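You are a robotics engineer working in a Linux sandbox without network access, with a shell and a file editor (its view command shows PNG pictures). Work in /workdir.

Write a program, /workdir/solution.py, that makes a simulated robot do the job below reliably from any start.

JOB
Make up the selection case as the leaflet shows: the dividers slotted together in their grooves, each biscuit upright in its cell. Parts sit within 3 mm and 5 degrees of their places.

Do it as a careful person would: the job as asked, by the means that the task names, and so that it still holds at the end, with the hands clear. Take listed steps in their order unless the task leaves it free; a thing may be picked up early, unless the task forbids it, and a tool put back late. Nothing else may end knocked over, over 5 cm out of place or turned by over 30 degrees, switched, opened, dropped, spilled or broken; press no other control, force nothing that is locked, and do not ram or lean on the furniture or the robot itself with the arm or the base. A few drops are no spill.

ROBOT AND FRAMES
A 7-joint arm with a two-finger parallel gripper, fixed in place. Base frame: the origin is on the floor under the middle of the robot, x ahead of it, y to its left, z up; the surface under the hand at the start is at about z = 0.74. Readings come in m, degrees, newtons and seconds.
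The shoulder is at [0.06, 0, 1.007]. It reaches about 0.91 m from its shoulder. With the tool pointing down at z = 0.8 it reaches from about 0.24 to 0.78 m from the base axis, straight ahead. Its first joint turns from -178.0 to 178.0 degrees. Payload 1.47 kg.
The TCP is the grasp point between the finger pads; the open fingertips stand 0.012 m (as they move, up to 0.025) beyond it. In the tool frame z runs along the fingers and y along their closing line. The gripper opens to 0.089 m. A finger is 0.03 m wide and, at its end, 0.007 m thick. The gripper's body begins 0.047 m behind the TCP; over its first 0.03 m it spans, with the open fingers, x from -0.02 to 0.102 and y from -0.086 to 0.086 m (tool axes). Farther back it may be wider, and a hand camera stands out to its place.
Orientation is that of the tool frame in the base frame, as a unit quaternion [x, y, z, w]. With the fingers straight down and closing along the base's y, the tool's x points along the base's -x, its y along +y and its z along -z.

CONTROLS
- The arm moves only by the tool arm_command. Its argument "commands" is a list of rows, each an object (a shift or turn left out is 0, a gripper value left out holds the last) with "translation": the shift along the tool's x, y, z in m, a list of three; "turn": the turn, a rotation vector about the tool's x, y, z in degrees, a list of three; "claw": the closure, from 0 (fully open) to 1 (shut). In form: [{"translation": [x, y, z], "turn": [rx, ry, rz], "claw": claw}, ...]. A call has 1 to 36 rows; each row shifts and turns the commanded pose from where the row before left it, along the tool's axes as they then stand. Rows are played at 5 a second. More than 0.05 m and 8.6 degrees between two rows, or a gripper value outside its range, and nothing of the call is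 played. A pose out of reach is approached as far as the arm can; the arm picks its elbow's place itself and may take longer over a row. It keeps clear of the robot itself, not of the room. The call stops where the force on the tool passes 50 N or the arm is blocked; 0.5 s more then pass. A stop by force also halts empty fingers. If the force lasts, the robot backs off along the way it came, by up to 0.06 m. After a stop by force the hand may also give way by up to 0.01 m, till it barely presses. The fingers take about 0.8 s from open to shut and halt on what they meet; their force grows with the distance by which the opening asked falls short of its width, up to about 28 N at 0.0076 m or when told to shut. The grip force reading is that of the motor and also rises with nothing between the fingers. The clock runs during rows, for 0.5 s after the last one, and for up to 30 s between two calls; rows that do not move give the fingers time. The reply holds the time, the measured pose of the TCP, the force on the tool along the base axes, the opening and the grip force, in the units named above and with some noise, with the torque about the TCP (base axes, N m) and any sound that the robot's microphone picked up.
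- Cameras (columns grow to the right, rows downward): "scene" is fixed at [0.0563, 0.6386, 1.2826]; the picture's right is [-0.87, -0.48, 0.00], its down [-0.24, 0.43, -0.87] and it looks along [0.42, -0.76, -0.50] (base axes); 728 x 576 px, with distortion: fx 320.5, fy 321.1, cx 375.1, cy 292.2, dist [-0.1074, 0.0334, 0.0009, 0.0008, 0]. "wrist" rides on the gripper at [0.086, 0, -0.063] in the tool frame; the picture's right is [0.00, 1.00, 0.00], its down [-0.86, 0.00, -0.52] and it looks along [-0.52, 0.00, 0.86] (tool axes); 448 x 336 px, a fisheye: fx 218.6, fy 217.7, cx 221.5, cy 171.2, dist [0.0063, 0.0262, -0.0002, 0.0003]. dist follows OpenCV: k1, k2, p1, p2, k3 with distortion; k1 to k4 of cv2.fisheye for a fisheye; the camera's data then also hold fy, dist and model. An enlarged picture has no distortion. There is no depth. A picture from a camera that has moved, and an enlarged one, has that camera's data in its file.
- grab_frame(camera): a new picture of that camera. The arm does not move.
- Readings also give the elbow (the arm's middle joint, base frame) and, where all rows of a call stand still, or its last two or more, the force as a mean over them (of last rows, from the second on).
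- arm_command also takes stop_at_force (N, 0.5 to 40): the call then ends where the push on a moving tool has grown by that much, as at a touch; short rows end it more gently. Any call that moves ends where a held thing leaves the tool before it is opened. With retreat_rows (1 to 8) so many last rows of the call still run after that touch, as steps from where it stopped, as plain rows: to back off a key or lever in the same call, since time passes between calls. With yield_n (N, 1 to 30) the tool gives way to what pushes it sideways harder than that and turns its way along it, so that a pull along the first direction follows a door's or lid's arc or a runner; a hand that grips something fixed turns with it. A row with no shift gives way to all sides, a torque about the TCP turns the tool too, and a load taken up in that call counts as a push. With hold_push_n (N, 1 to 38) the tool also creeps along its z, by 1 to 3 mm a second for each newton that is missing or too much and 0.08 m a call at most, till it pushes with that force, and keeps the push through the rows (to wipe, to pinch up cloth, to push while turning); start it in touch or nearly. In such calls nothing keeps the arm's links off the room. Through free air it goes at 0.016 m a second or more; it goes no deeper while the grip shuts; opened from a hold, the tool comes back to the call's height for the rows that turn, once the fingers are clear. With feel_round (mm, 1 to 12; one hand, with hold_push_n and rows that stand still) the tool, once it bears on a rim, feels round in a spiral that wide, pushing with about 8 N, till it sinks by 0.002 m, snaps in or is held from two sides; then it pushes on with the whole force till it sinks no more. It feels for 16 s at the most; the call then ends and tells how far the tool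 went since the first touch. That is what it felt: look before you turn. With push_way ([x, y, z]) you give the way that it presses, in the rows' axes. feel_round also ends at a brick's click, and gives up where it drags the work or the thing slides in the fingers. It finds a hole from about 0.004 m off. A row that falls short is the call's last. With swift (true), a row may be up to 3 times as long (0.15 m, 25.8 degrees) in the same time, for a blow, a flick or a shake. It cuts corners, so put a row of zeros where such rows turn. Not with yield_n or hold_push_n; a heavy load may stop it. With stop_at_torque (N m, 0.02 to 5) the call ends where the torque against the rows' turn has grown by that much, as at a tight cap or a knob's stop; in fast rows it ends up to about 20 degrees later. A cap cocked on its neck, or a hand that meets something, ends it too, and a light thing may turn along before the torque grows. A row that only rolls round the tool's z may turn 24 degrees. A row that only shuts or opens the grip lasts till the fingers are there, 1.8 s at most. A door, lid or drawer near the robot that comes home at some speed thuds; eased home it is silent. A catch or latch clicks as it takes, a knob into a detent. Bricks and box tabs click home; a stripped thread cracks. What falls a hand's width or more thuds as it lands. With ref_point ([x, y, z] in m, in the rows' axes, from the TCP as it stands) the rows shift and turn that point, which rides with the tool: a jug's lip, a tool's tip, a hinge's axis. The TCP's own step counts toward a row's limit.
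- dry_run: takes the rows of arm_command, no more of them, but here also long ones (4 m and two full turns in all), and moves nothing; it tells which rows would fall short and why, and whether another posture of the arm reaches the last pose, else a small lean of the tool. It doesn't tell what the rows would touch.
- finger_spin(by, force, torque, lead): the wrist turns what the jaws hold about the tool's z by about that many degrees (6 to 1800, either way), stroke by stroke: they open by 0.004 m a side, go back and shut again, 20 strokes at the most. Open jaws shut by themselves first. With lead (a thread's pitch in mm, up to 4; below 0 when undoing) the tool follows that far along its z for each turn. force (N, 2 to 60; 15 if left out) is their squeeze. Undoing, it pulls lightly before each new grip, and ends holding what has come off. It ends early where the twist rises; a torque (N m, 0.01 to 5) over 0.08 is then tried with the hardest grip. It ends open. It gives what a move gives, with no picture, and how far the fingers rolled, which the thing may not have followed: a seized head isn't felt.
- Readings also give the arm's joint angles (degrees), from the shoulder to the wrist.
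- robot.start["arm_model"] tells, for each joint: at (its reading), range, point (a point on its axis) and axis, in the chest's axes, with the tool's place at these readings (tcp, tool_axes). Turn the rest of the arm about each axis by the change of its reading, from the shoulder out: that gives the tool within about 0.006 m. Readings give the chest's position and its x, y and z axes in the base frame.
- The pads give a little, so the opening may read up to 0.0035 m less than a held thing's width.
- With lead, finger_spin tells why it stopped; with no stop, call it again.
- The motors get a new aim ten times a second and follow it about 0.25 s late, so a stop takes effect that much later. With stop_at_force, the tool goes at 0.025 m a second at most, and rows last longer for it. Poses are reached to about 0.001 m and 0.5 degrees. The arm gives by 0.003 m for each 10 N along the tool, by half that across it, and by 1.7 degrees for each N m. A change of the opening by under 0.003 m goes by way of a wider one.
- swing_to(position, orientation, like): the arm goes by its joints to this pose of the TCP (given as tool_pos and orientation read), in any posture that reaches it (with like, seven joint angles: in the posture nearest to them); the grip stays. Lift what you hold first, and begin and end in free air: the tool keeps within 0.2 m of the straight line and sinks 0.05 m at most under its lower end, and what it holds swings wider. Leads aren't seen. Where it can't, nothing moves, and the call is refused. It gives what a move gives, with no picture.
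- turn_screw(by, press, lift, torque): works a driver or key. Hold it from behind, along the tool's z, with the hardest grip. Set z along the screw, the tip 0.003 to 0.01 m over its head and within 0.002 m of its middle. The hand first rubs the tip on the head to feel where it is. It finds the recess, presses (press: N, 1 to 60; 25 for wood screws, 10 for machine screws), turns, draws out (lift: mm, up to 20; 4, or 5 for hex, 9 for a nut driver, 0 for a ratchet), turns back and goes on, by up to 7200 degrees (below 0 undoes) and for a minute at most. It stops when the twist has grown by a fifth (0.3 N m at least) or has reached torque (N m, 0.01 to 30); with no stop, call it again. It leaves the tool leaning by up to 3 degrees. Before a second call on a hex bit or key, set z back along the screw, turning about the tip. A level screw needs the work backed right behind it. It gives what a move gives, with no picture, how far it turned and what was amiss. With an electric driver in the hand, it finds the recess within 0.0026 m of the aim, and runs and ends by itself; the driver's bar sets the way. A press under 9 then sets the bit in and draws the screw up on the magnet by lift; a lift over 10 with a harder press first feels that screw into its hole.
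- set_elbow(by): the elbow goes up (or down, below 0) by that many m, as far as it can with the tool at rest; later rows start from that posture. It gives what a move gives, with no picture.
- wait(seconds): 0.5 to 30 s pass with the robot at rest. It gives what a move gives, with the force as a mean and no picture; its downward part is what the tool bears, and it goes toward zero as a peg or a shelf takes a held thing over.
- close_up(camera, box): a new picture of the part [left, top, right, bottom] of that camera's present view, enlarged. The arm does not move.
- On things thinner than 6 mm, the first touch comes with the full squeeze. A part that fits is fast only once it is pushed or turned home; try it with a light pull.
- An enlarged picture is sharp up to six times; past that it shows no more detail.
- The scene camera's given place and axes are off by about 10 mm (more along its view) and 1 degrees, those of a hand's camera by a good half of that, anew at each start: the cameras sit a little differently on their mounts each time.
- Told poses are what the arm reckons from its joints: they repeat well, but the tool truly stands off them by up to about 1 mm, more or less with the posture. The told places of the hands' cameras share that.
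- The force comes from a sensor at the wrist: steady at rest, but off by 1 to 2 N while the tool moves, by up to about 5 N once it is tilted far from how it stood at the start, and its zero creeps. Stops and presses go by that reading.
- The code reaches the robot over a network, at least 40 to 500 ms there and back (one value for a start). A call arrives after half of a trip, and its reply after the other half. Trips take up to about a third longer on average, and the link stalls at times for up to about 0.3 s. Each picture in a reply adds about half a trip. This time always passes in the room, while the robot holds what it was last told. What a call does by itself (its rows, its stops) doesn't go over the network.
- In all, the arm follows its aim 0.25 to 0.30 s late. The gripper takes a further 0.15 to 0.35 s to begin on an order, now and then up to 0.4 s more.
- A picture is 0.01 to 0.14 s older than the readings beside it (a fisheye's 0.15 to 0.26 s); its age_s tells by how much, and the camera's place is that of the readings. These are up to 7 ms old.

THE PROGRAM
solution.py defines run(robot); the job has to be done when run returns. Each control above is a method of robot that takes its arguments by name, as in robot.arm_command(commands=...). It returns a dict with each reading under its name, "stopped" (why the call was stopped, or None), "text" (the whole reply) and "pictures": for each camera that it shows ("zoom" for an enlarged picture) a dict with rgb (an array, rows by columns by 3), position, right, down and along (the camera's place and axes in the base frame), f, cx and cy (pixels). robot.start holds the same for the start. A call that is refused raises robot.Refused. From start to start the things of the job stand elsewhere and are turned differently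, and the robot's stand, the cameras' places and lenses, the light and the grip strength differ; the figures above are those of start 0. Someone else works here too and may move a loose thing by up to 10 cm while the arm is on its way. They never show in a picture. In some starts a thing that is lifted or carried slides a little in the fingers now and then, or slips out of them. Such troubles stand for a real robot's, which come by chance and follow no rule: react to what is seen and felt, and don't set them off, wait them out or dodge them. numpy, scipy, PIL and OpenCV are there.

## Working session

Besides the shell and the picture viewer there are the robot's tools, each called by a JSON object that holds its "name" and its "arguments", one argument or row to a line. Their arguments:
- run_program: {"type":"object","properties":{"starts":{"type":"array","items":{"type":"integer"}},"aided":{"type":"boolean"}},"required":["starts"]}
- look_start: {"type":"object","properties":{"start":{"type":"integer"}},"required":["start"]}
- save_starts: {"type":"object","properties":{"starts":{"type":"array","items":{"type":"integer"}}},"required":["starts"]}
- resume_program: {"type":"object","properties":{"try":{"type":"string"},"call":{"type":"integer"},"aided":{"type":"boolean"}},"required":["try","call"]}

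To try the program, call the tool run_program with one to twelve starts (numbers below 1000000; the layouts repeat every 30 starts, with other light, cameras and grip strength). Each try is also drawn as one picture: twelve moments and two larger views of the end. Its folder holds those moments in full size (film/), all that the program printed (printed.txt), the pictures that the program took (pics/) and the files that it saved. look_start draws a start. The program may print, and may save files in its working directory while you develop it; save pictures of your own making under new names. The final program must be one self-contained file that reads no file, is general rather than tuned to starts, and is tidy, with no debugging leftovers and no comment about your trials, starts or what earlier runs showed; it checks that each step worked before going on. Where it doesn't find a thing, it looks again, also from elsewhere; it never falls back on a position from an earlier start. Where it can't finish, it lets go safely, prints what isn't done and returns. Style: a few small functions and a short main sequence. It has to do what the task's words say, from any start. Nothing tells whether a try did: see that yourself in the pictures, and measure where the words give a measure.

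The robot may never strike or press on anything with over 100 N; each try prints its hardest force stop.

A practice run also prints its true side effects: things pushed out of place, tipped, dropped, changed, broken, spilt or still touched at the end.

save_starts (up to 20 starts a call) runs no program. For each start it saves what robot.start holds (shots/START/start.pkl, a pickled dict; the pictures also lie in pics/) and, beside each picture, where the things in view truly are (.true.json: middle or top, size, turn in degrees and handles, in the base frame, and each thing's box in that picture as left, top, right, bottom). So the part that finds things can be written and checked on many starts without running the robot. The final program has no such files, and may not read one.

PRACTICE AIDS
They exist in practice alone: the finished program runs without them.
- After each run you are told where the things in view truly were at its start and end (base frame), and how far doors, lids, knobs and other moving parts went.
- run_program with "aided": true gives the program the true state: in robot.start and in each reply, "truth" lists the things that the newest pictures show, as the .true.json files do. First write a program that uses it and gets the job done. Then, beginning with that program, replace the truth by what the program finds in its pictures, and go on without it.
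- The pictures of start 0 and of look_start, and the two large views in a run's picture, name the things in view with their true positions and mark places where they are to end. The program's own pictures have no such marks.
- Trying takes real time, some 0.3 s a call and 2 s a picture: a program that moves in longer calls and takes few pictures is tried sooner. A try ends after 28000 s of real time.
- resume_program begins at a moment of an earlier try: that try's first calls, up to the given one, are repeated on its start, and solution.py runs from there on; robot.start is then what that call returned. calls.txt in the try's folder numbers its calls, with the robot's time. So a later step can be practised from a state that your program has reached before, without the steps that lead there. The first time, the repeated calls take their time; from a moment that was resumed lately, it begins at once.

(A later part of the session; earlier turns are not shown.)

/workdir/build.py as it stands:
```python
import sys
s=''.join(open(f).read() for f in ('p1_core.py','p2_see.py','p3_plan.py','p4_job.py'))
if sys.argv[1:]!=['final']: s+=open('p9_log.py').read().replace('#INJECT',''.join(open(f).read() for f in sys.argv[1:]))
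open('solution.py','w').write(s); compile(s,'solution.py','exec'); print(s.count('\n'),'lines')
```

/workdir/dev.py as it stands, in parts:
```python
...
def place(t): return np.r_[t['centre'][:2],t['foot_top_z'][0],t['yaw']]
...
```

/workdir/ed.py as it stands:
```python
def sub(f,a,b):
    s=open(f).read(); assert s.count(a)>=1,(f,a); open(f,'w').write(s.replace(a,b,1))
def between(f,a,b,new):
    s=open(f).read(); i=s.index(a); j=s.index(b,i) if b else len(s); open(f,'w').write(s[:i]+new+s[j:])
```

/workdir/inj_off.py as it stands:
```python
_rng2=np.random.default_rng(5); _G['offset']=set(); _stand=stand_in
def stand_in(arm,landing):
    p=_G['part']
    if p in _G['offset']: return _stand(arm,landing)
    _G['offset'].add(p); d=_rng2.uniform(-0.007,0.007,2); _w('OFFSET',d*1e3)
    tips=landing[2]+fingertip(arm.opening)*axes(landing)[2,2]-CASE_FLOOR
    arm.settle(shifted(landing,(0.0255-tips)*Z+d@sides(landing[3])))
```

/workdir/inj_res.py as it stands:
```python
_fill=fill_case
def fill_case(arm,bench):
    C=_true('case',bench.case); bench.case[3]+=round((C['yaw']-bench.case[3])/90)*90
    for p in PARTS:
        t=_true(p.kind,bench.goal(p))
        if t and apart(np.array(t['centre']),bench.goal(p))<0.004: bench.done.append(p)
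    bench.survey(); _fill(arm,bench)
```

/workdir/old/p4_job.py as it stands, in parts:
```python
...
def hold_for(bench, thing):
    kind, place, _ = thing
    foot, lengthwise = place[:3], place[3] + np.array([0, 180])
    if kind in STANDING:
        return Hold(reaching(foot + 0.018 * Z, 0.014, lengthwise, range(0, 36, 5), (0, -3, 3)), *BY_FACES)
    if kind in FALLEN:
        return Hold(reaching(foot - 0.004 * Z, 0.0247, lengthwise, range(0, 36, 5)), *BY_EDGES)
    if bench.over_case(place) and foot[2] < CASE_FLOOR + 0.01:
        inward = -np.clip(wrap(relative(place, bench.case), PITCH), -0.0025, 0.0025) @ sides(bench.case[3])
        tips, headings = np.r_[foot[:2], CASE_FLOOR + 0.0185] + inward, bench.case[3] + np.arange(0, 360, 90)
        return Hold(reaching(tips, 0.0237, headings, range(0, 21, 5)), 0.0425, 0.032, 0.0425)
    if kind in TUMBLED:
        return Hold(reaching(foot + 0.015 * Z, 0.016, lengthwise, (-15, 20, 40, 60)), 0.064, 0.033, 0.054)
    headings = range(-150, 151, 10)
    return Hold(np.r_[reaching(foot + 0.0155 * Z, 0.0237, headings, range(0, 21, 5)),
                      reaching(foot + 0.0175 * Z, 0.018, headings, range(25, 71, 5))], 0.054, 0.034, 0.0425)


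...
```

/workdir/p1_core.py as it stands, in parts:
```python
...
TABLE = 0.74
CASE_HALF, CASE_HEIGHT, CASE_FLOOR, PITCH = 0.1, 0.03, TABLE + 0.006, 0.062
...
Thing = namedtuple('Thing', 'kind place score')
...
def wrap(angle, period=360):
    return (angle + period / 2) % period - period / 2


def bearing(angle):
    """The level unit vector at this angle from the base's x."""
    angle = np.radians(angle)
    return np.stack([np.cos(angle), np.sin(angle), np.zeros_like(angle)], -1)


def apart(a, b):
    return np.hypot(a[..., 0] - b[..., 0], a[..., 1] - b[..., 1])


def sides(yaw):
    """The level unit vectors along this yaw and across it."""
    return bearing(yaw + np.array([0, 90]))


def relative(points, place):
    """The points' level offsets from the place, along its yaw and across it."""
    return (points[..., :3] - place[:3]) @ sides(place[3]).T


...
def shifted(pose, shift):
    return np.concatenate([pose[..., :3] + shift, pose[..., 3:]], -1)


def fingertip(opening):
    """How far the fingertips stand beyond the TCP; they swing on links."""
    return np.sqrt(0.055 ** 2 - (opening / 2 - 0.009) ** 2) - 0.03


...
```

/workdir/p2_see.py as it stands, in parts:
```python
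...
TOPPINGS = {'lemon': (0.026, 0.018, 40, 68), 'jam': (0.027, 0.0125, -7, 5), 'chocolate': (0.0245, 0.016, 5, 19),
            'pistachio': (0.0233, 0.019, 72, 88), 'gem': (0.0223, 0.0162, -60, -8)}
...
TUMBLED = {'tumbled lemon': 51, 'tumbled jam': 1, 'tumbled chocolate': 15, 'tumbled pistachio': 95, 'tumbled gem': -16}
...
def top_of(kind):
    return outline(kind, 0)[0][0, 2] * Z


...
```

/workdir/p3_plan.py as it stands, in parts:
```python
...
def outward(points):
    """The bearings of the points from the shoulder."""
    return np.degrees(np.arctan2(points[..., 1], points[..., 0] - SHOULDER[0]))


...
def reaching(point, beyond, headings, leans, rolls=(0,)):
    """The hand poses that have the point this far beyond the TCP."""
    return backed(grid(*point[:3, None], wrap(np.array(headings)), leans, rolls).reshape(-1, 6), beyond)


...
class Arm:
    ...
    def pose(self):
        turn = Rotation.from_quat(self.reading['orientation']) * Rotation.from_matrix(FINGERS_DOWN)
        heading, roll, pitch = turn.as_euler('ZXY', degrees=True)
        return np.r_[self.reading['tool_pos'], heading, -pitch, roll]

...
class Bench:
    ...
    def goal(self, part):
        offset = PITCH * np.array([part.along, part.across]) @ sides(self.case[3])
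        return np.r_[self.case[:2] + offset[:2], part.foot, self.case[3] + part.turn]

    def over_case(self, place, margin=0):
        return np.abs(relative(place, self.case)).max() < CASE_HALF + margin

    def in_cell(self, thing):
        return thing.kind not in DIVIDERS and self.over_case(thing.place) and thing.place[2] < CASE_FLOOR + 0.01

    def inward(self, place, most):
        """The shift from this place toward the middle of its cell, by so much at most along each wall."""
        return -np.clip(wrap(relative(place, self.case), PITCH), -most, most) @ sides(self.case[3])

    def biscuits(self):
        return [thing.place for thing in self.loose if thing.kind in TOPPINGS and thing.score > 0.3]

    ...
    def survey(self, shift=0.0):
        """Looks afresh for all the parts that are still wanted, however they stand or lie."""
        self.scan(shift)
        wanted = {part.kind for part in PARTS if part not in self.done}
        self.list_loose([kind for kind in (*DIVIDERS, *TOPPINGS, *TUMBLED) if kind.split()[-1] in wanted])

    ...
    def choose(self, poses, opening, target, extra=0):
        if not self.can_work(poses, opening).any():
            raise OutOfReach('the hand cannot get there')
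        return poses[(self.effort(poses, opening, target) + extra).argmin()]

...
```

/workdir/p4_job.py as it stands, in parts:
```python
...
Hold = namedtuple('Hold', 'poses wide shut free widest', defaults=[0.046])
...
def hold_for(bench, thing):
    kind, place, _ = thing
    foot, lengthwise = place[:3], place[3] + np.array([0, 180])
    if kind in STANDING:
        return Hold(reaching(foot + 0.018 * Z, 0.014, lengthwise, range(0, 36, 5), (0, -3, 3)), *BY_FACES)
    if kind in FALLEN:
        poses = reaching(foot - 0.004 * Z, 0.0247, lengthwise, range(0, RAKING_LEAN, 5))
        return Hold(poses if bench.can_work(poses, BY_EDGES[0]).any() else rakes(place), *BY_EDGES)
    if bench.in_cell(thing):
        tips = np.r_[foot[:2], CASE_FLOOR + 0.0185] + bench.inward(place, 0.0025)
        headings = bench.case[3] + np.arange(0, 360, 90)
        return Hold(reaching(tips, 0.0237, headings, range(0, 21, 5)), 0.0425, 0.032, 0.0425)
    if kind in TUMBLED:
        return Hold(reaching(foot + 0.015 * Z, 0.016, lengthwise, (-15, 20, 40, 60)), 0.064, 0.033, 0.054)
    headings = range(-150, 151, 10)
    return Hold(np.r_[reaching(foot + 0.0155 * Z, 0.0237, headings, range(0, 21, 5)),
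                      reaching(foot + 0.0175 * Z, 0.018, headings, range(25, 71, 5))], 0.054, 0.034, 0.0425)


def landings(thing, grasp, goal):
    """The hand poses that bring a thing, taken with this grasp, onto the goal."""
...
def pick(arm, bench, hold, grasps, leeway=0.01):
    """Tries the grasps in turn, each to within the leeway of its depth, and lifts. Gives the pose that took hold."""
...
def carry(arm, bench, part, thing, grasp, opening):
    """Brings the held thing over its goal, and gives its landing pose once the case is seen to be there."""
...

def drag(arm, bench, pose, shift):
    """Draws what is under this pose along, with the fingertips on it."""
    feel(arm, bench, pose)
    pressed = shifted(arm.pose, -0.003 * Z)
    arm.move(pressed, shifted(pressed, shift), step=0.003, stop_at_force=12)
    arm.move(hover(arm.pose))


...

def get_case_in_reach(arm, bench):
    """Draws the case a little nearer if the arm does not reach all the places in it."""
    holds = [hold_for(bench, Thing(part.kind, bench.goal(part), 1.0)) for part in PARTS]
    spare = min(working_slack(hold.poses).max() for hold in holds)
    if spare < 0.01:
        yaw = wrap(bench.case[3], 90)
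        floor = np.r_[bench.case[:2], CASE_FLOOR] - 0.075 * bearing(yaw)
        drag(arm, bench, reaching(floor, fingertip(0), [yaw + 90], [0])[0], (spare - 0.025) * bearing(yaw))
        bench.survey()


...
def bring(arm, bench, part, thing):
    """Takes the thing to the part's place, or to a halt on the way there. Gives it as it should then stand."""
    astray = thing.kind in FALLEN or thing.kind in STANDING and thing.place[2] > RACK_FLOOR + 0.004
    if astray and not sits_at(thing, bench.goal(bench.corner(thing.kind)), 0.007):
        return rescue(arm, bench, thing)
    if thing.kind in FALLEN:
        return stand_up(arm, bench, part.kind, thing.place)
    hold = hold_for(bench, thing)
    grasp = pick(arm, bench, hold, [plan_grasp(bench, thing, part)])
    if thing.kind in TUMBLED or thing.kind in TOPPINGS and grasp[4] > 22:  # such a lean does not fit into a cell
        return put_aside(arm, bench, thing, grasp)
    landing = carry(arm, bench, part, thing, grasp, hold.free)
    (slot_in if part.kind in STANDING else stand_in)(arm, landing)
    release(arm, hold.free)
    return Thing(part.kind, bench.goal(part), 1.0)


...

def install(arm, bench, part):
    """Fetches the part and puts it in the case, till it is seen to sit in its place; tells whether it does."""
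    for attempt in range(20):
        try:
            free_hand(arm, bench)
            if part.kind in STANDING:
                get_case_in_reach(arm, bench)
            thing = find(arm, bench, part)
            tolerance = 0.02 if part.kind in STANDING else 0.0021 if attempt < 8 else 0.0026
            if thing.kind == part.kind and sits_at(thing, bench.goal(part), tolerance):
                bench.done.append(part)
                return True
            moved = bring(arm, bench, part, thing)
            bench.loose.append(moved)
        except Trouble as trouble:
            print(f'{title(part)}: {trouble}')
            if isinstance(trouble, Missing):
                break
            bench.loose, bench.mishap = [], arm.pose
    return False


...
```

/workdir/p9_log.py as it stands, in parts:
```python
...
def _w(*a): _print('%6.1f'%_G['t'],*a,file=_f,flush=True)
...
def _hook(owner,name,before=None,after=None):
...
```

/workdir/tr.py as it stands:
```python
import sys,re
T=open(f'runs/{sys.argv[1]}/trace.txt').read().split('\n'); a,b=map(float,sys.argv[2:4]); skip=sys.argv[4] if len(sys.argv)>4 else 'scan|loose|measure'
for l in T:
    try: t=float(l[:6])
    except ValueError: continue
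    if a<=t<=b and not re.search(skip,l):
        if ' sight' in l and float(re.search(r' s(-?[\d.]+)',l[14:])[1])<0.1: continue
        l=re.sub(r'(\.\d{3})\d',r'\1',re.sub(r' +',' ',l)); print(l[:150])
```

```bash
cd /workdir && python3 tr.py 037_start198 0 140 'loose|sight|scan$' | head -24; grep -E "OFFSET|SITS F|PRINT|END|DRAG" runs/037_start198/trace.txt | cut -c1-120 | sed 's/  */ /g'
```

```text
 0.0 UNWIND [ 0.46 -0.27 1.01 -180. -0. 0. ] [-32.5, 1.2, -1.1, 108.5, 0.0, 70.3, 146.4]
 15.3 measure 3 scan case [ 0.731 0.202 0.74 -2.25 ] s0.19 err [-1. -2.8 0. ] dyaw -0.2 tilt 0
 25.2 cal (array([ 0.001, -0.003, 0.004, -0.002, 0.003, -0.008]), array([ 0.731, 0.204, 0.74 , -1.892]))
 25.2 measure 5 case [ 0.731 0.204 0.74 -1.892] s0.39 err [-0.2 -0.1 0. ] dyaw 0.1 tilt 0
 25.2 measure 5 case [ 0.731 0.204 0.74 -1.892] s0.42 err [-0.2 -0.4 0. ] dyaw 0.1 tilt 0
 25.2 measure 5 case [ 0.731 0.204 0.74 -1.9 ] s0.24 err [-0.5 -0.5 0. ] dyaw 0.1 tilt 0
 25.2 DRAG
 46.8 lower [ 0.1 0.1 19.8] [0.3, 0.3, 0.5]
 60.9 measure 9 scan case [ 0.740 0.203 0.74 -2.35 ] s0.23 err [ 0.5 -0.4 0. ] dyaw -0.3 tilt 0
 60.9 INSTALL ('cream', 0, 0.5, 0, 0.746)
 86.4 tri 11 cream [ 0.503 0.417 0.747 -60.8 ] s0.44 err [-0.1 -0.2 -0.3] dyaw 0.2 tilt 0
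 92.2 lower [-0.2 0.6 0.8] [0.3, 0.1, 0.2]
 95.2 picked [ 0.504 0.417 0.780 119.504 4.967 -0.554 ] 0.003 21.0
 101.9 measure 13 install case [ 0.740 0.204 0.74 -2.35 ] s0.44 err [0.3 0.1 0. ] dyaw -0.4 tilt 0
 108.1 lower [ 0.3 -0.1 1.6] [-1.4, -0.5, 3.5]
 115.5 measure 15 approach case [ 0.740 0.204 0.74 -2.35 ] s0.44 err [0.3 0.6 0. ] dyaw -0.4 tilt 0
 115.5 tri 15 cream [ 0.741 0.236 0.745 -2.35 ] s0.40 err [-0.7 1. -0.7] dyaw -0.3 tilt 0
 115.5 SITS True cream [-0.3 0.4 -0.7] s0.40
 115.5 INSTALL ('cream', 0, -0.5, 0, 0.746)
 120.6 tri 17 cream [ 0.539 0.437 0.749 -60.7 ] s0.45 err [ 0.9 -0.8 1.6] dyaw 0.3 tilt 0
 126.2 lower [-0.9 -0.4 0. ] [0.4, 0.4, -0.1]
 129.2 picked [ 0.539 0.436 0.781 -60.669 -0. 0. ] 0.003 21.3
 134.1 measure 19 install case [ 0.740 0.204 0.74 -2.35 ] s0.47 err [0.5 0.3 0. ] dyaw -0.4 tilt 0
 139.9 lower [-0.3 -0.2 3.3] [0.2, 0.4, 0.7]
 25.2 DRAG
 240.4 PRINT lemon biscuit for place (0, 0): the fingers did not get hold of it
 283.0 OFFSET [4.27 4.3112]
 292.2 SITS False lemon [-8.9 2.6 0. ] s0.56
 302.7 PRINT lemon biscuit for place (0, 0): the fingers did not get hold of it
 332.6 SITS False lemon [-7.1 3. 1.6] s0.51
 381.7 OFFSET [ 0.2146 -2.9988]
 391.5 SITS False jam [ 2.8 -0.2 -1.2] s0.40
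 440.0 OFFSET [-6.245 -1.6328]
 448.8 SITS False jam [-7.2 2.4 -0.8] s0.41
 496.2 OFFSET [-1.2814 -6.3661]
 505.2 SITS False chocolate [-3.5 -6.8 -0.2] s0.53
 516.8 PRINT chocolate biscuit for place (0, 1): the fingers did not get hold of it
 543.0 SITS False chocolate [-2.7 -6.3 -1. ] s0.54
 553.5 PRINT chocolate biscuit for place (0, 1): the fingers did not get hold of it
 577.8 SITS False chocolate [-2.5 -4.1 1. ] s0.48
 591.8 PRINT chocolate biscuit for place (0, 1): the fingers did not get hold of it
 618.7 SITS False chocolate [-1.6 -2.2 0.2] s0.47
 633.0 PRINT chocolate biscuit for place (0, 1): stopped in row 4: the held thing left the tool; the commanded pose is n
 683.0 PRINT chocolate biscuit for place (0, 1): something is in its way in the case
 740.0 PRINT chocolate biscuit for place (0, 1): something is in its way in the case
 801.6 PRINT chocolate biscuit for place (0, 1): something is in its way in the case
 859.9 PRINT chocolate biscuit for place (0, 1): something is in its way in the case
 914.4 PRINT chocolate biscuit for place (0, 1): something is in its way in the case
 967.6 PRINT chocolate biscuit for place (0, 1): something is in its way in the case
1021.7 PRINT chocolate biscuit for place (0, 1): something is in its way in the case
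1076.7 PRINT chocolate biscuit for place (0, 1): something is in its way in the case
1137.9 PRINT chocolate biscuit for place (0, 1): something is in its way in the case
1201.7 PRINT chocolate biscuit for place (0, 1): something is in its way in the case
1257.0 PRINT chocolate biscuit for place (0, 1): something is in its way in the case
1311.9 PRINT chocolate biscuit for place (0, 1): something is in its way in the case
1366.9 PRINT chocolate biscuit for place (0, 1): something is in its way in the case
1428.1 PRINT chocolate biscuit for place (0, 1): something is in its way in the case
1496.2 PRINT chocolate biscuit for place (0, 1): something is in its way in the case
1554.0 OFFSET [-6.3174 6.9885]
1562.8 SITS False chocolate [ 8.1 6.7 -0. ] s0.61
1574.8 PRINT chocolate biscuit for place (0, -1): the fingers did not get hold of it
1601.7 SITS False chocolate [ 7.6 6.5 -1. ] s0.44
1612.3 PRINT chocolate biscuit for place (0, -1): the fingers did not get hold of it
1635.2 SITS False chocolate [ 7.1 6.8 -0.3] s0.43
1646.9 PRINT chocolate biscuit for place (0, -1): the fingers did not get hold of it
1669.8 SITS False chocolate [ 5.8 6.8 -0.4] s0.43
1682.2 PRINT chocolate biscuit for place (0, -1): the fingers did not get hold of it
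1705.4 SITS False chocolate [3.2 7.1 1. ] s0.44
1717.6 PRINT chocolate biscuit for place (0, -1): the fingers did not get hold of it
1741.3 SITS False chocolate [ 2.9 7. -0.4] s0.38
1788.3 OFFSET [ 2.1332 -3.7169]
1799.5 SITS False pistachio [ 2.9 1.3 -0.2] s0.37
1845.7 OFFSET [-0.9107 6.6386]
1854.8 SITS False pistachio [-1.2 7.9 2.7] s0.37
1866.2 PRINT pistachio biscuit for place (1, -1): the fingers did not get hold of it
1890.5 SITS False pistachio [-1.3 8.1 3.4] s0.37
1901.6 PRINT pistachio biscuit for place (1, -1): the fingers did not get hold of it
1925.8 SITS False pistachio [-1.5 7.6 3. ] s0.37
1937.1 PRINT pistachio biscuit for place (1, -1): the fingers did not get hold of it
1961.2 SITS False pistachio [-1.2 7.2 4. ] s0.36
1972.5 PRINT pistachio biscuit for place (1, -1): the fingers did not get hold of it
1996.4 SITS False pistachio [-1.3 7.8 3.3] s0.35
2007.8 PRINT pistachio biscuit for place (1, -1): the fingers did not get hold of it
2031.8 SITS False pistachio [-1.4 7.2 4.1] s0.37
2043.5 PRINT pistachio biscuit for place (1, -1): the fingers did not get hold of it
2067.4 SITS False pistachio [-1.3 6.4 3.6] s0.34
2078.7 PRINT pistachio biscuit for place (1, -1): the fingers did not get hold of it
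2103.1 SITS False pistachio [-1. 6.4 3.8] s0.35
2114.6 PRINT pistachio biscuit for place (1, -1): the fingers did not get hold of it
2138.1 SITS False pistachio [-1.4 5.7 4.2] s0.33
2149.6 PRINT pistachio biscuit for place (1, -1): the fingers did not get hold of it
2178.3 SITS False pistachio [-1.6 6.1 3.4] s0.34
2189.7 PRINT pistachio biscuit for place (1, -1): the fingers did not get hold of it
2213.4 SITS False pistachio [-0.9 6. -0.5] s0.38
2225.0 PRINT pistachio biscuit for place (1, -1): the fingers did not get hold of it
2248.8 SITS False pistachio [-0.7 5. 0.9] s0.40
2260.5 PRINT pistachio biscuit for place (1, -1): the fingers did not get hold of it
2284.2 SITS False pistachio [-1. 2.8 2.1] s0.36
2332.0 OFFSET [5.5675 4.8192]
2341.3 SITS False gem [ 5.2 -1. -2.5] s0.34
2386.7 OFFSET [-1.5063 -0.0977]
2404.4 SITS False pistachio [ 2. -1.3 0. ] s0.28
2416.2 PRINT Not done: chocolate biscuit for place (0, 1)
2416.2 END [ 0.9 0.1 0.1 1. 1.4 1. 2. 19.8 1.2 1.8 2.4 0.9 2.3] tilt 82.0 cpu 348
```

```bash
cd /workdir && cp p?_*.py old/ && python3 - <<'E'
from ed import *
sub('p4_job.py','''def drag(arm, bench, pose, shift):''','''def drag(arm, bench, pose, shift, press=0.003):''')
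sub('p4_job.py','pressed = shifted(arm.pose, -0.003 * Z)','pressed = shifted(arm.pose, -press * Z)')
sub('p4_job.py','''        drag(arm, bench, reaching(floor, fingertip(0), [yaw + 90], [0])[0], (spare - 0.025) * bearing(yaw))
''','''        pose = reaching(floor, fingertip(0), [yaw + 90], [0])[0]
        drag(arm, bench, pose, (spare - 0.035) * bearing(yaw), press=-0.004)
''')
sub('p4_job.py','''def get_case_in_reach(''','''def centre(arm, bench, thing):
    """Slides a biscuit to the middle of the cell that it stands in. Gives it as it should then be."""
    top, shift = thing.place[:3] + top_of(thing.kind), bench.inward(thing.place, PITCH)
    poses = reaching(top, fingertip(0), [outward(top)], range(0, 41, 10))
    poses = shifted(poses, np.outer(0.012 * np.sign(poses[:, 4]), bearing(outward(top))))
    drag(arm, bench, bench.choose(poses, 0.026, top), shift, press=0.001)
    return Thing(thing.kind, shifted(thing.place, shift), 1.0)


def get_case_in_reach(''')
sub('p4_job.py','''    hold = hold_for(bench, thing)
    grasp = pick(''','''    if bench.in_cell(thing) and np.linalg.norm(bench.inward(thing.place, PITCH)) > 0.002:
        return centre(arm, bench, thing)
    hold = hold_for(bench, thing)
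    grasp = pick(''')
E
cat > inj_force.py <<'E'
_hook(Arm,'move',after=lambda r,a,*p,**k:k.get('stop_at_force')==12 and _w('   dragged',r,((a.pose-p[0])[:3]*1e3).round(1),a.reading['ft_force']))
E
grep -n "INSTALL ('lemon" runs/037_start198/trace.txt | head -1; grep " 2[12][0-9]\.[0-9] s" runs/037_start198/calls.txt | tr '\n' ';'; python3 build.py inj_res.py inj_off.py inj_force.py
```

```text
69: 223.1 INSTALL ('lemon', 0, 0, 0, 0.746)
116 211.0 s arm_command;117 212.2 s arm_command;118 215.8 s arm_command;119 217.0 s arm_command;120 218.8 s arm_command;121 219.8 s arm_command;122 221.4 s arm_command;123 221.4 s grab_frame;124 223.1 s arm_command;125 223.1 s grab_frame;126 224.6 s arm_command;127 227.6 s arm_command;128 227.7 s grab_frame;129 229.4 s arm_command;130 229.5 s grab_frame;1259 lines
```

{"name": "resume_program", "arguments": {
  "try": "033_start168",
  "call": 110,
  "aided": true
}}

```text
start 168: the program ran to its end; ended at 3871 s after 1812 calls; force stops 0; side effects: none; picture: runs/038_start168/film.png
truly, at the start (base frame, m): selection case middle [0.732, 0.205, 0.755], turned -2.0 degrees; cream divider middle [0.504, 0.419, 0.76], turned -61.0 degrees; cream divider middle [0.539, 0.438, 0.76], turned -61.0 degrees; black divider middle [0.574, 0.458, 0.76], turned -61.0 degrees; black divider middle [0.609, 0.477, 0.76], turned -61.0 degrees; iced gem middle [0.67, -0.129, 0.757], turned 1.0 degrees; chocolate cup middle [0.687, 0.013, 0.757], turned -65.0 degrees; pistachio macaron middle [0.463, -0.1, 0.754], turned 55.0 degrees; jam drop middle [0.487, -0.185, 0.754], turned -81.0 degrees; lemon round middle [0.732, -0.055, 0.757], turned 64.0 degrees; jam drop middle [0.667, -0.187, 0.754], turned 81.0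 degrees; pistachio macaron middle [0.451, 0.059, 0.754], turned 164.0 degrees; chocolate cup middle [0.466, 0.187, 0.754], turned -15.0 degrees; iced gem middle [0.766, 0.018, 0.757], turned 26.0 degrees; baking tray middle [0.693, -0.052, 0.744], turned -90.0 degrees
truly, at the end (base frame, m): selection case middle [0.733, 0.203, 0.755], turned -3.0 degrees; cream divider middle [0.735, 0.235, 0.758], turned -3.0 degrees; cream divider middle [0.732, 0.173, 0.758], turned -3.0 degrees; black divider middle [0.702, 0.205, 0.758], turned -93.0 degrees; black divider middle [0.764, 0.202, 0.758], turned -93.0 degrees; iced gem middle [0.801, 0.263, 0.759], turned -40.0 degrees; chocolate cup middle [0.671, -0.035, 0.757], turned -63.0 degrees; pistachio macaron middle [0.463, -0.1, 0.754], turned 55.0 degrees; jam drop middle [0.789, 0.202, 0.759], turned 8.0 degrees; lemon round middle [0.729, 0.208, 0.759], turned 59.0 degrees; jam drop middle [0.674, 0.207, 0.759], turned 107.0 degrees; pistachio macaron middle [0.668, 0.262, 0.759], turned -140.0 degrees; chocolate cup middle [0.737, 0.262, 0.759], turned -106.0 degrees; iced gem middle [0.674, 0.145, 0.759], turned 25.0 degrees; baking tray middle [0.693, -0.052, 0.744], turned -90.0 degrees
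```

```bash
cd /workdir && grep -E "OFFSET|SITS|PRINT|END|dragged" runs/038_start168/trace.txt | cut -c1-110 | sed 's/  */ /g' | head -70
```

```text
 285.5 OFFSET [4.27 4.3112]
 296.8 SITS False lemon [-5.4 4. 0.9] s0.48
 308.9 dragged False [ 5.4 -5.1 0.6] [-0.6, -0.6, 2.4]
 317.9 SITS False lemon [-5.3 3.9 0.5] s0.47
 330.1 dragged False [ 5. -4.4 0.9] [-0.7, 0.4, 2.5]
 339.1 SITS False lemon [-5.5 4.1 0.2] s0.45
 350.8 dragged False [ 5.5 -4.4 1. ] [-0.5, 0.3, 2.2]
 359.8 SITS False lemon [-5.2 4.1 1.1] s0.47
 372.0 dragged False [ 5. -4. 1.] [-1.1, 1.1, 2.3]
 381.0 SITS False lemon [-5.3 3.6 0.6] s0.47
 393.1 dragged False [ 5.1 -3.2 1. ] [-1.1, 0.8, 2.0]
 402.1 SITS False lemon [-5.2 4.2 1. ] s0.45
 414.1 dragged False [ 4.3 -4.1 0.8] [-1.5, -0.3, 2.2]
 423.2 SITS False lemon [-5.3 3.8 0. ] s0.47
 435.0 dragged False [ 4.9 -3.6 0.8] [-0.9, 0.6, 1.9]
 444.3 SITS False lemon [-5.2 4.1 1. ] s0.47
 456.4 dragged False [ 4.6 -4.7 0.9] [-0.4, 1.0, 2.3]
 465.6 SITS False lemon [-5.1 3.7 0.4] s0.44
 477.5 dragged False [ 4.4 -2.8 1. ] [-0.6, 1.6, 2.6]
 486.5 SITS False lemon [-5.3 3.9 0.5] s0.46
 498.3 dragged False [ 4.9 -3.9 0.6] [-0.7, 1.1, 2.0]
 507.6 SITS False lemon [-5.3 4. 1.2] s0.45
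 519.5 dragged False [ 5.1 -4.1 1.1] [-1.5, 0.8, 2.4]
 528.8 SITS False lemon [-5.2 4.2 1.6] s0.47
 541.3 dragged False [ 4.6 -4.2 0.9] [-1.5, 0.9, 1.9]
 550.4 SITS False lemon [-5.2 4.1 0.1] s0.46
 562.8 dragged False [ 4.6 -5. 1. ] [-0.4, 0.5, 2.0]
 572.1 SITS False lemon [-5.2 4. 0.1] s0.45
 584.5 dragged False [ 4.7 -4.2 0.5] [-1.3, 0.6, 2.3]
 593.6 SITS False lemon [-5.4 4. 0.5] s0.47
 605.5 dragged False [ 4.3 -3.1 0.8] [-1.4, 0.8, 2.2]
 614.8 SITS False lemon [-5.1 4.2 1.3] s0.48
 626.8 dragged False [ 4.5 -4.2 1. ] [-0.4, 1.1, 1.8]
 636.1 SITS False lemon [-5.3 4.1 0.7] s0.47
 648.0 dragged False [ 4.5 -3.5 0.8] [-0.6, 1.3, 1.7]
 657.1 SITS False lemon [-5.2 3.9 0.7] s0.47
 669.1 dragged False [ 4.3 -3.8 1. ] [-1.3, 0.6, 2.2]
 678.2 SITS False lemon [-5.2 3.9 0.7] s0.45
 690.1 dragged False [ 4.7 -4.2 0.8] [-0.2, 1.5, 2.1]
 717.4 OFFSET [ 0.2146 -2.9988]
 730.6 SITS False jam [ 2.5 0.8 -0.9] s0.39
 740.4 dragged False [-3.2 -0.7 1.1] [-0.4, 0.3, 2.5]
 751.2 SITS False jam [ 2.8 0.7 -1.1] s0.40
 761.0 dragged False [-2.1 -0.4 0.7] [0.5, 0.6, 2.0]
 771.9 SITS False jam [ 2.7 0.5 -1.1] s0.39
 781.6 dragged False [-2.9 -0.5 1. ] [0.4, 1.0, 2.1]
 792.4 SITS False jam [ 2.7 0.3 -1.4] s0.38
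 802.3 dragged False [-3.1 -0.5 0.7] [0.1, 0.5, 2.3]
 813.1 SITS False jam [ 2.6 0.6 -0.2] s0.41
 823.0 dragged False [-1.9 -0.5 0.8] [1.0, 0.8, 2.3]
 833.8 SITS False jam [ 2.4 0.8 -0.8] s0.39
 844.2 dragged False [-2.6 -0.5 0.7] [0.4, 1.3, 2.3]
 855.0 SITS False jam [ 2.6 1.1 -1. ] s0.41
 865.4 dragged False [-3. -1. 0.9] [1.0, 0.9, 2.7]
 876.2 SITS True jam [ 2.3 0.8 -1.4] s0.40
 900.8 OFFSET [-6.245 -1.6328]
 913.2 SITS False jam [-7.7 1.5 -1.7] s0.38
 923.1 dragged False [ 7.1 -1.4 0.8] [-1.1, 0.7, 2.5]
 930.4 SITS False jam [-7.8 1.2 -1.2] s0.41
 940.3 dragged False [ 7.1 -1.9 0.9] [-1.3, 1.3, 3.1]
 947.5 SITS False jam [-8. 1.6 -1.9] s0.38
 957.2 dragged False [ 7.9 -1.6 0.7] [-1.3, 0.2, 2.4]
 964.4 SITS False jam [-7.8 1.3 -0.7] s0.38
 974.5 dragged False [ 7.6 -1.5 1.1] [-1.4, 1.3, 2.6]
 981.7 SITS False jam [-7.8 1.5 -1.2] s0.38
 992.1 dragged False [ 7. -1.5 0.7] [-1.3, 0.0, 2.0]
 999.3 SITS False jam [-7.9 1.4 -1.7] s0.39
1009.7 dragged False [ 6.5 -1.3 1.1] [-1.7, 1.2, 2.6]
1016.9 SITS False jam [-7.6 1.5 -0.5] s0.39
1026.8 dragged False [ 7.1 -1.9 1.2] [-1.8, 1.2, 2.4]
```

```bash
cd /workdir && python3 - <<'E'
from ed import *
between('p4_job.py','def centre(','def get_case_in_reach(','')
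sub('p4_job.py','''    if bench.in_cell(thing) and np.linalg.norm(bench.inward(thing.place, PITCH)) > 0.002:
        return centre(arm, bench, thing)
''','')
sub('p4_job.py','''    landing = carry(arm, bench, part, thing, grasp, hold.free)
''','''    if part.kind in TOPPINGS and apart(thing.place, bench.goal(part)) < 0.015:  # it only has to be centred
        landing = min(landings(thing, grasp, bench.goal(part)), key=lambda pose: abs(pose[3] - grasp[3]))
    else:
        landing = carry(arm, bench, part, thing, grasp, hold.free)
''')
between('p3_plan.py','    def in_cell(','    def biscuits','')
between('p4_job.py','    if bench.in_cell(thing):','    if kind in TUMBLED:','''    if bench.over_case(place) and foot[2] < CASE_FLOOR + 0.01:
        inward = -np.clip(wrap(relative(place, bench.case), PITCH), -0.0025, 0.0025) @ sides(bench.case[3])
        tips, headings = np.r_[foot[:2], CASE_FLOOR + 0.0185] + inward, bench.case[3] + np.arange(0, 360, 90)
        return Hold(reaching(tips, 0.0237, headings, range(0, 21, 5)), 0.0425, 0.032, 0.0425)
''')
sub('p4_job.py','"""Draws what is under this pose along, with the fingertips on it."""','"""Draws what is under this pose along, with the fingertips pressed on it or hooked behind its wall."""')
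sub('p4_job.py','0.075 * bearing(yaw)','0.078 * bearing(yaw)')
sub('p4_job.py','(spare - 0.035)','(spare - 0.03)')
E
cat > inj_far.py <<'E'
_ready=get_ready
def get_ready(arm,bench):
    _ready(arm,bench); yaw=wrap(bench.case[3],90)
    drag(arm,bench,reaching(np.r_[bench.case[:2],TABLE]-0.12*bearing(yaw),fingertip(0),[yaw+90],[0])[0],0.045*bearing(yaw),-0.01); bench.survey()
E
python3 build.py inj_far.py inj_off.py inj_force.py
```

```text
1241 lines
```

{"name": "run_program", "arguments": {
  "starts": [198],
  "aided": true
}}

```text
start 198: the program ran to its end; ended at 1067 s after 678 calls; force stops 0; side effects: none; picture: runs/039_start198/film.png
truly, at the start (base frame, m): selection case middle [0.732, 0.205, 0.755], turned -2.0 degrees; cream divider middle [0.504, 0.418, 0.76], turned -61.0 degrees; cream divider middle [0.539, 0.438, 0.76], turned -61.0 degrees; black divider middle [0.574, 0.458, 0.76], turned -61.0 degrees; black divider middle [0.609, 0.477, 0.76], turned -61.0 degrees; iced gem middle [0.67, -0.129, 0.757], turned 1.0 degrees; chocolate cup middle [0.687, 0.013, 0.757], turned -65.0 degrees; pistachio macaron middle [0.462, -0.101, 0.754], turned 55.0 degrees; jam drop middle [0.487, -0.185, 0.754], turned -81.0 degrees; lemon round middle [0.732, -0.055, 0.757], turned 64.0 degrees; jam drop middle [0.667, -0.187, 0.754], turned 81.0 degrees; pistachio macaron middle [0.451, 0.059, 0.754], turned 164.0 degrees; chocolate cup middle [0.466, 0.187, 0.754], turned -15.0 degrees; iced gem middle [0.766, 0.018, 0.757], turned 26.0 degrees; baking tray middle [0.693, -0.052, 0.744], turned -90.0 degrees
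truly, at the end (base frame, m): selection case middle [0.735, 0.204, 0.755], turned -1.0 degrees; cream divider middle [0.734, 0.235, 0.758], turned 179.0 degrees; cream divider middle [0.734, 0.172, 0.758], turned -1.0 degrees; black divider middle [0.704, 0.204, 0.758], turned -90.0 degrees; black divider middle [0.765, 0.203, 0.758], turned -91.0 degrees; iced gem middle [0.798, 0.264, 0.759], turned 92.0 degrees; chocolate cup middle [0.736, 0.266, 0.759], turned 25.0 degrees; pistachio macaron middle [0.797, 0.14, 0.759], turned 146.0 degrees; jam drop middle [0.797, 0.202, 0.759], turned 11.0 degrees; lemon round middle [0.735, 0.203, 0.759], turned 61.0 degrees; jam drop middle [0.673, 0.204, 0.759], turned 79.0 degrees; pistachio macaron middle [0.673, 0.266, 0.759], turned 168.0 degrees; chocolate cup middle [0.734, 0.141, 0.759], turned -11.0 degrees; iced gem middle [0.672, 0.143, 0.759], turned 27.0 degrees; baking tray middle [0.693, -0.052, 0.744], turned -90.0 degrees
```

```bash
cd /workdir && python3 tr.py 039_start198 25 110 'loose|sight|scan$' | tail -12; grep -E "OFFSET|SITS|PRINT|END" runs/039_start198/trace.txt | sed 's/  */ /g; s/biscuit for place//; s/the fingers did not get hold of it/EMPTY/; s/^ *[0-9.]* //' | tr '\n' ';' | cut -c1-3500
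```

```text
 25.1 measure 5 case [ 0.731 0.205 0.74 -1.844] s0.39 err [-0.5 -0. 0. ] dyaw 0.2 tilt 0
 25.1 measure 5 case [ 0.731 0.204 0.74 -1.744] s0.42 err [-0.5 -0.2 0. ] dyaw 0.3 tilt 0
 25.1 measure 5 case [ 0.731 0.204 0.74 -1.75 ] s0.24 err [-0.7 -0.5 0. ] dyaw 0.2 tilt 0
 25.1 DRAG
 45.2 lower [-1.1 -0.2 20.2] [0.2, 0.1, 1.1]
 50.0 dragged False [44.5 -1.3 0.2] [-1.9, 0.2, 0.9]
 61.6 measure 9 scan case [ 0.767 0.203 0.74 -0.9 ] s0.20 err [-1.6 -0.2 0. ] dyaw 0.1 tilt 0
 61.6 INSTALL ('cream', 0, 0.5, 0, 0.746)
 61.6 DRAG
 82.5 lower [-1. 0.1 36.3] [0.4, 0.0, 0.6]
 86.5 dragged False [-38. 0.8 -0.1] [1.3, 0.2, 0.2]
 98.0 measure 13 scan case [ 0.734 0.204 0.74 -0.55 ] s0.24 err [-0.8 -0.7 0. ] dyaw 0.5 tilt 0
SITS True cream [-0.8 -0.5 0.9] s0.39;SITS True cream [-0.6 -0.3 2.4] s0.35;SITS True black [ 1.1 -0.3 0. ] s0.45;SITS True black [ 1.3 -0.5 0.9] s0.48;OFFSET [4.27 4.3112];SITS False lemon [-4.7 4.1 2.1] s0.51;PRINT lemon  (0, 0): EMPTY;SITS False lemon [-1.1 3.8 1.4] s0.48;SITS True lemon [-0.7 0.2 3.2] s0.46;OFFSET [ 0.2146 -2.9988];SITS False jam [3.2 2.2 2. ] s0.38;SITS True jam [ 0.4 -0.4 0.3] s0.44;OFFSET [-6.245 -1.6328];SITS False jam [-7.7 1.8 -1.3] s0.40;SITS True jam [-0.4 -0.4 0. ] s0.46;OFFSET [-1.2814 -6.3661];SITS False chocolate [-3. -4.6 -0.7] s0.54;PRINT chocolate  (0, 1): EMPTY;SITS False chocolate [-2.3 -4.2 -0.7] s0.52;SITS True chocolate [-0.3 0.6 -0.3] s0.52;OFFSET [-6.3174 6.9885];SITS False chocolate [6.1 6.4 0.5] s0.58;PRINT chocolate  (0, -1): EMPTY;SITS False chocolate [3.2 7.4 0.1] s0.41;PRINT chocolate  (0, -1): EMPTY;SITS False chocolate [ 2.8 7.3 -0.1] s0.39;PRINT chocolate  (0, -1): EMPTY;SITS False chocolate [2.1 7.1 0. ] s0.39;SITS True chocolate [-0.4 -0.8 0. ] s0.53;OFFSET [ 2.1332 -3.7169];SITS False pistachio [3.5 2.7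 3.6] s0.36;SITS True pistachio [ 0.2 -0.9 3.6] s0.42;OFFSET [-0.9107 6.6386];SITS False pistachio [-1.7 8. 3.5] s0.37;PRINT pistachio  (1, -1): EMPTY;SITS False pistachio [-2.2 7.2 3.4] s0.34;PRINT pistachio  (1, -1): EMPTY;SITS False pistachio [-2.2 6.8 3.7] s0.34;PRINT pistachio  (1, -1): EMPTY;SITS False pistachio [-2.1 5.7 0.4] s0.40;PRINT pistachio  (1, -1): EMPTY;SITS False pistachio [-0.2 3.4 5.8] s0.32;SITS True pistachio [-0.1 -1.3 2.1] s0.38;OFFSET [5.5675 4.8192];SITS False gem [ 5.8 1.5 -1.9] s0.35;SITS True gem [ 0.2 -0.7 -0.7] s0.33;OFFSET [-1.5063 -0.0977];SITS True gem [-1.1 0.9 -0.2] s0.33;SITS True lemon [ 0.7 -0.2 0. ] s0.47;SITS True jam [ 0.3 -0.9 0. ] s0.38;SITS True jam [ 0.2 -0.7 0. ] s0.41;SITS True chocolate [0.5 0.9 0. ] s0.42;SITS True chocolate [-0.5 -1.1 0. ] s0.44;SITS True pistachio [-1.3 -0.4 0. ] s0.37;SITS False pistachio [ 1.3 -1.8 0. ] s0.28;SITS True gem [ 0.7 -0.5 0. ] s0.26;SITS True gem [-0.5 0.5 0. ] s0.28;SITS True pistachio [ 0.1 -1.3 3.4] s0.38;PRINT The selection case is made up.;END [1.5 1.1 1.1 0.5 1. 1.1 0.9 0.1 1. 1.5 1.4 0.9 0.1] tilt 1.0 cpu 117;
```

```bash
cd /workdir && python3 - <<'E'
from ed import *
sub('p4_job.py','def install(arm, bench, part):','def install(arm, bench, part, closeness=0.0021):')
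sub('p4_job.py','0.0021 if attempt < 8 else 0.0026','closeness + 0.0004 * (attempt > 8)')
sub('p4_job.py','''        install(arm, bench, part)


def run''','''        install(arm, bench, part, closeness=0.0026)


def run''')
E
cp p?_*.py old/; python3 build.py
```

```text
1229 lines
```

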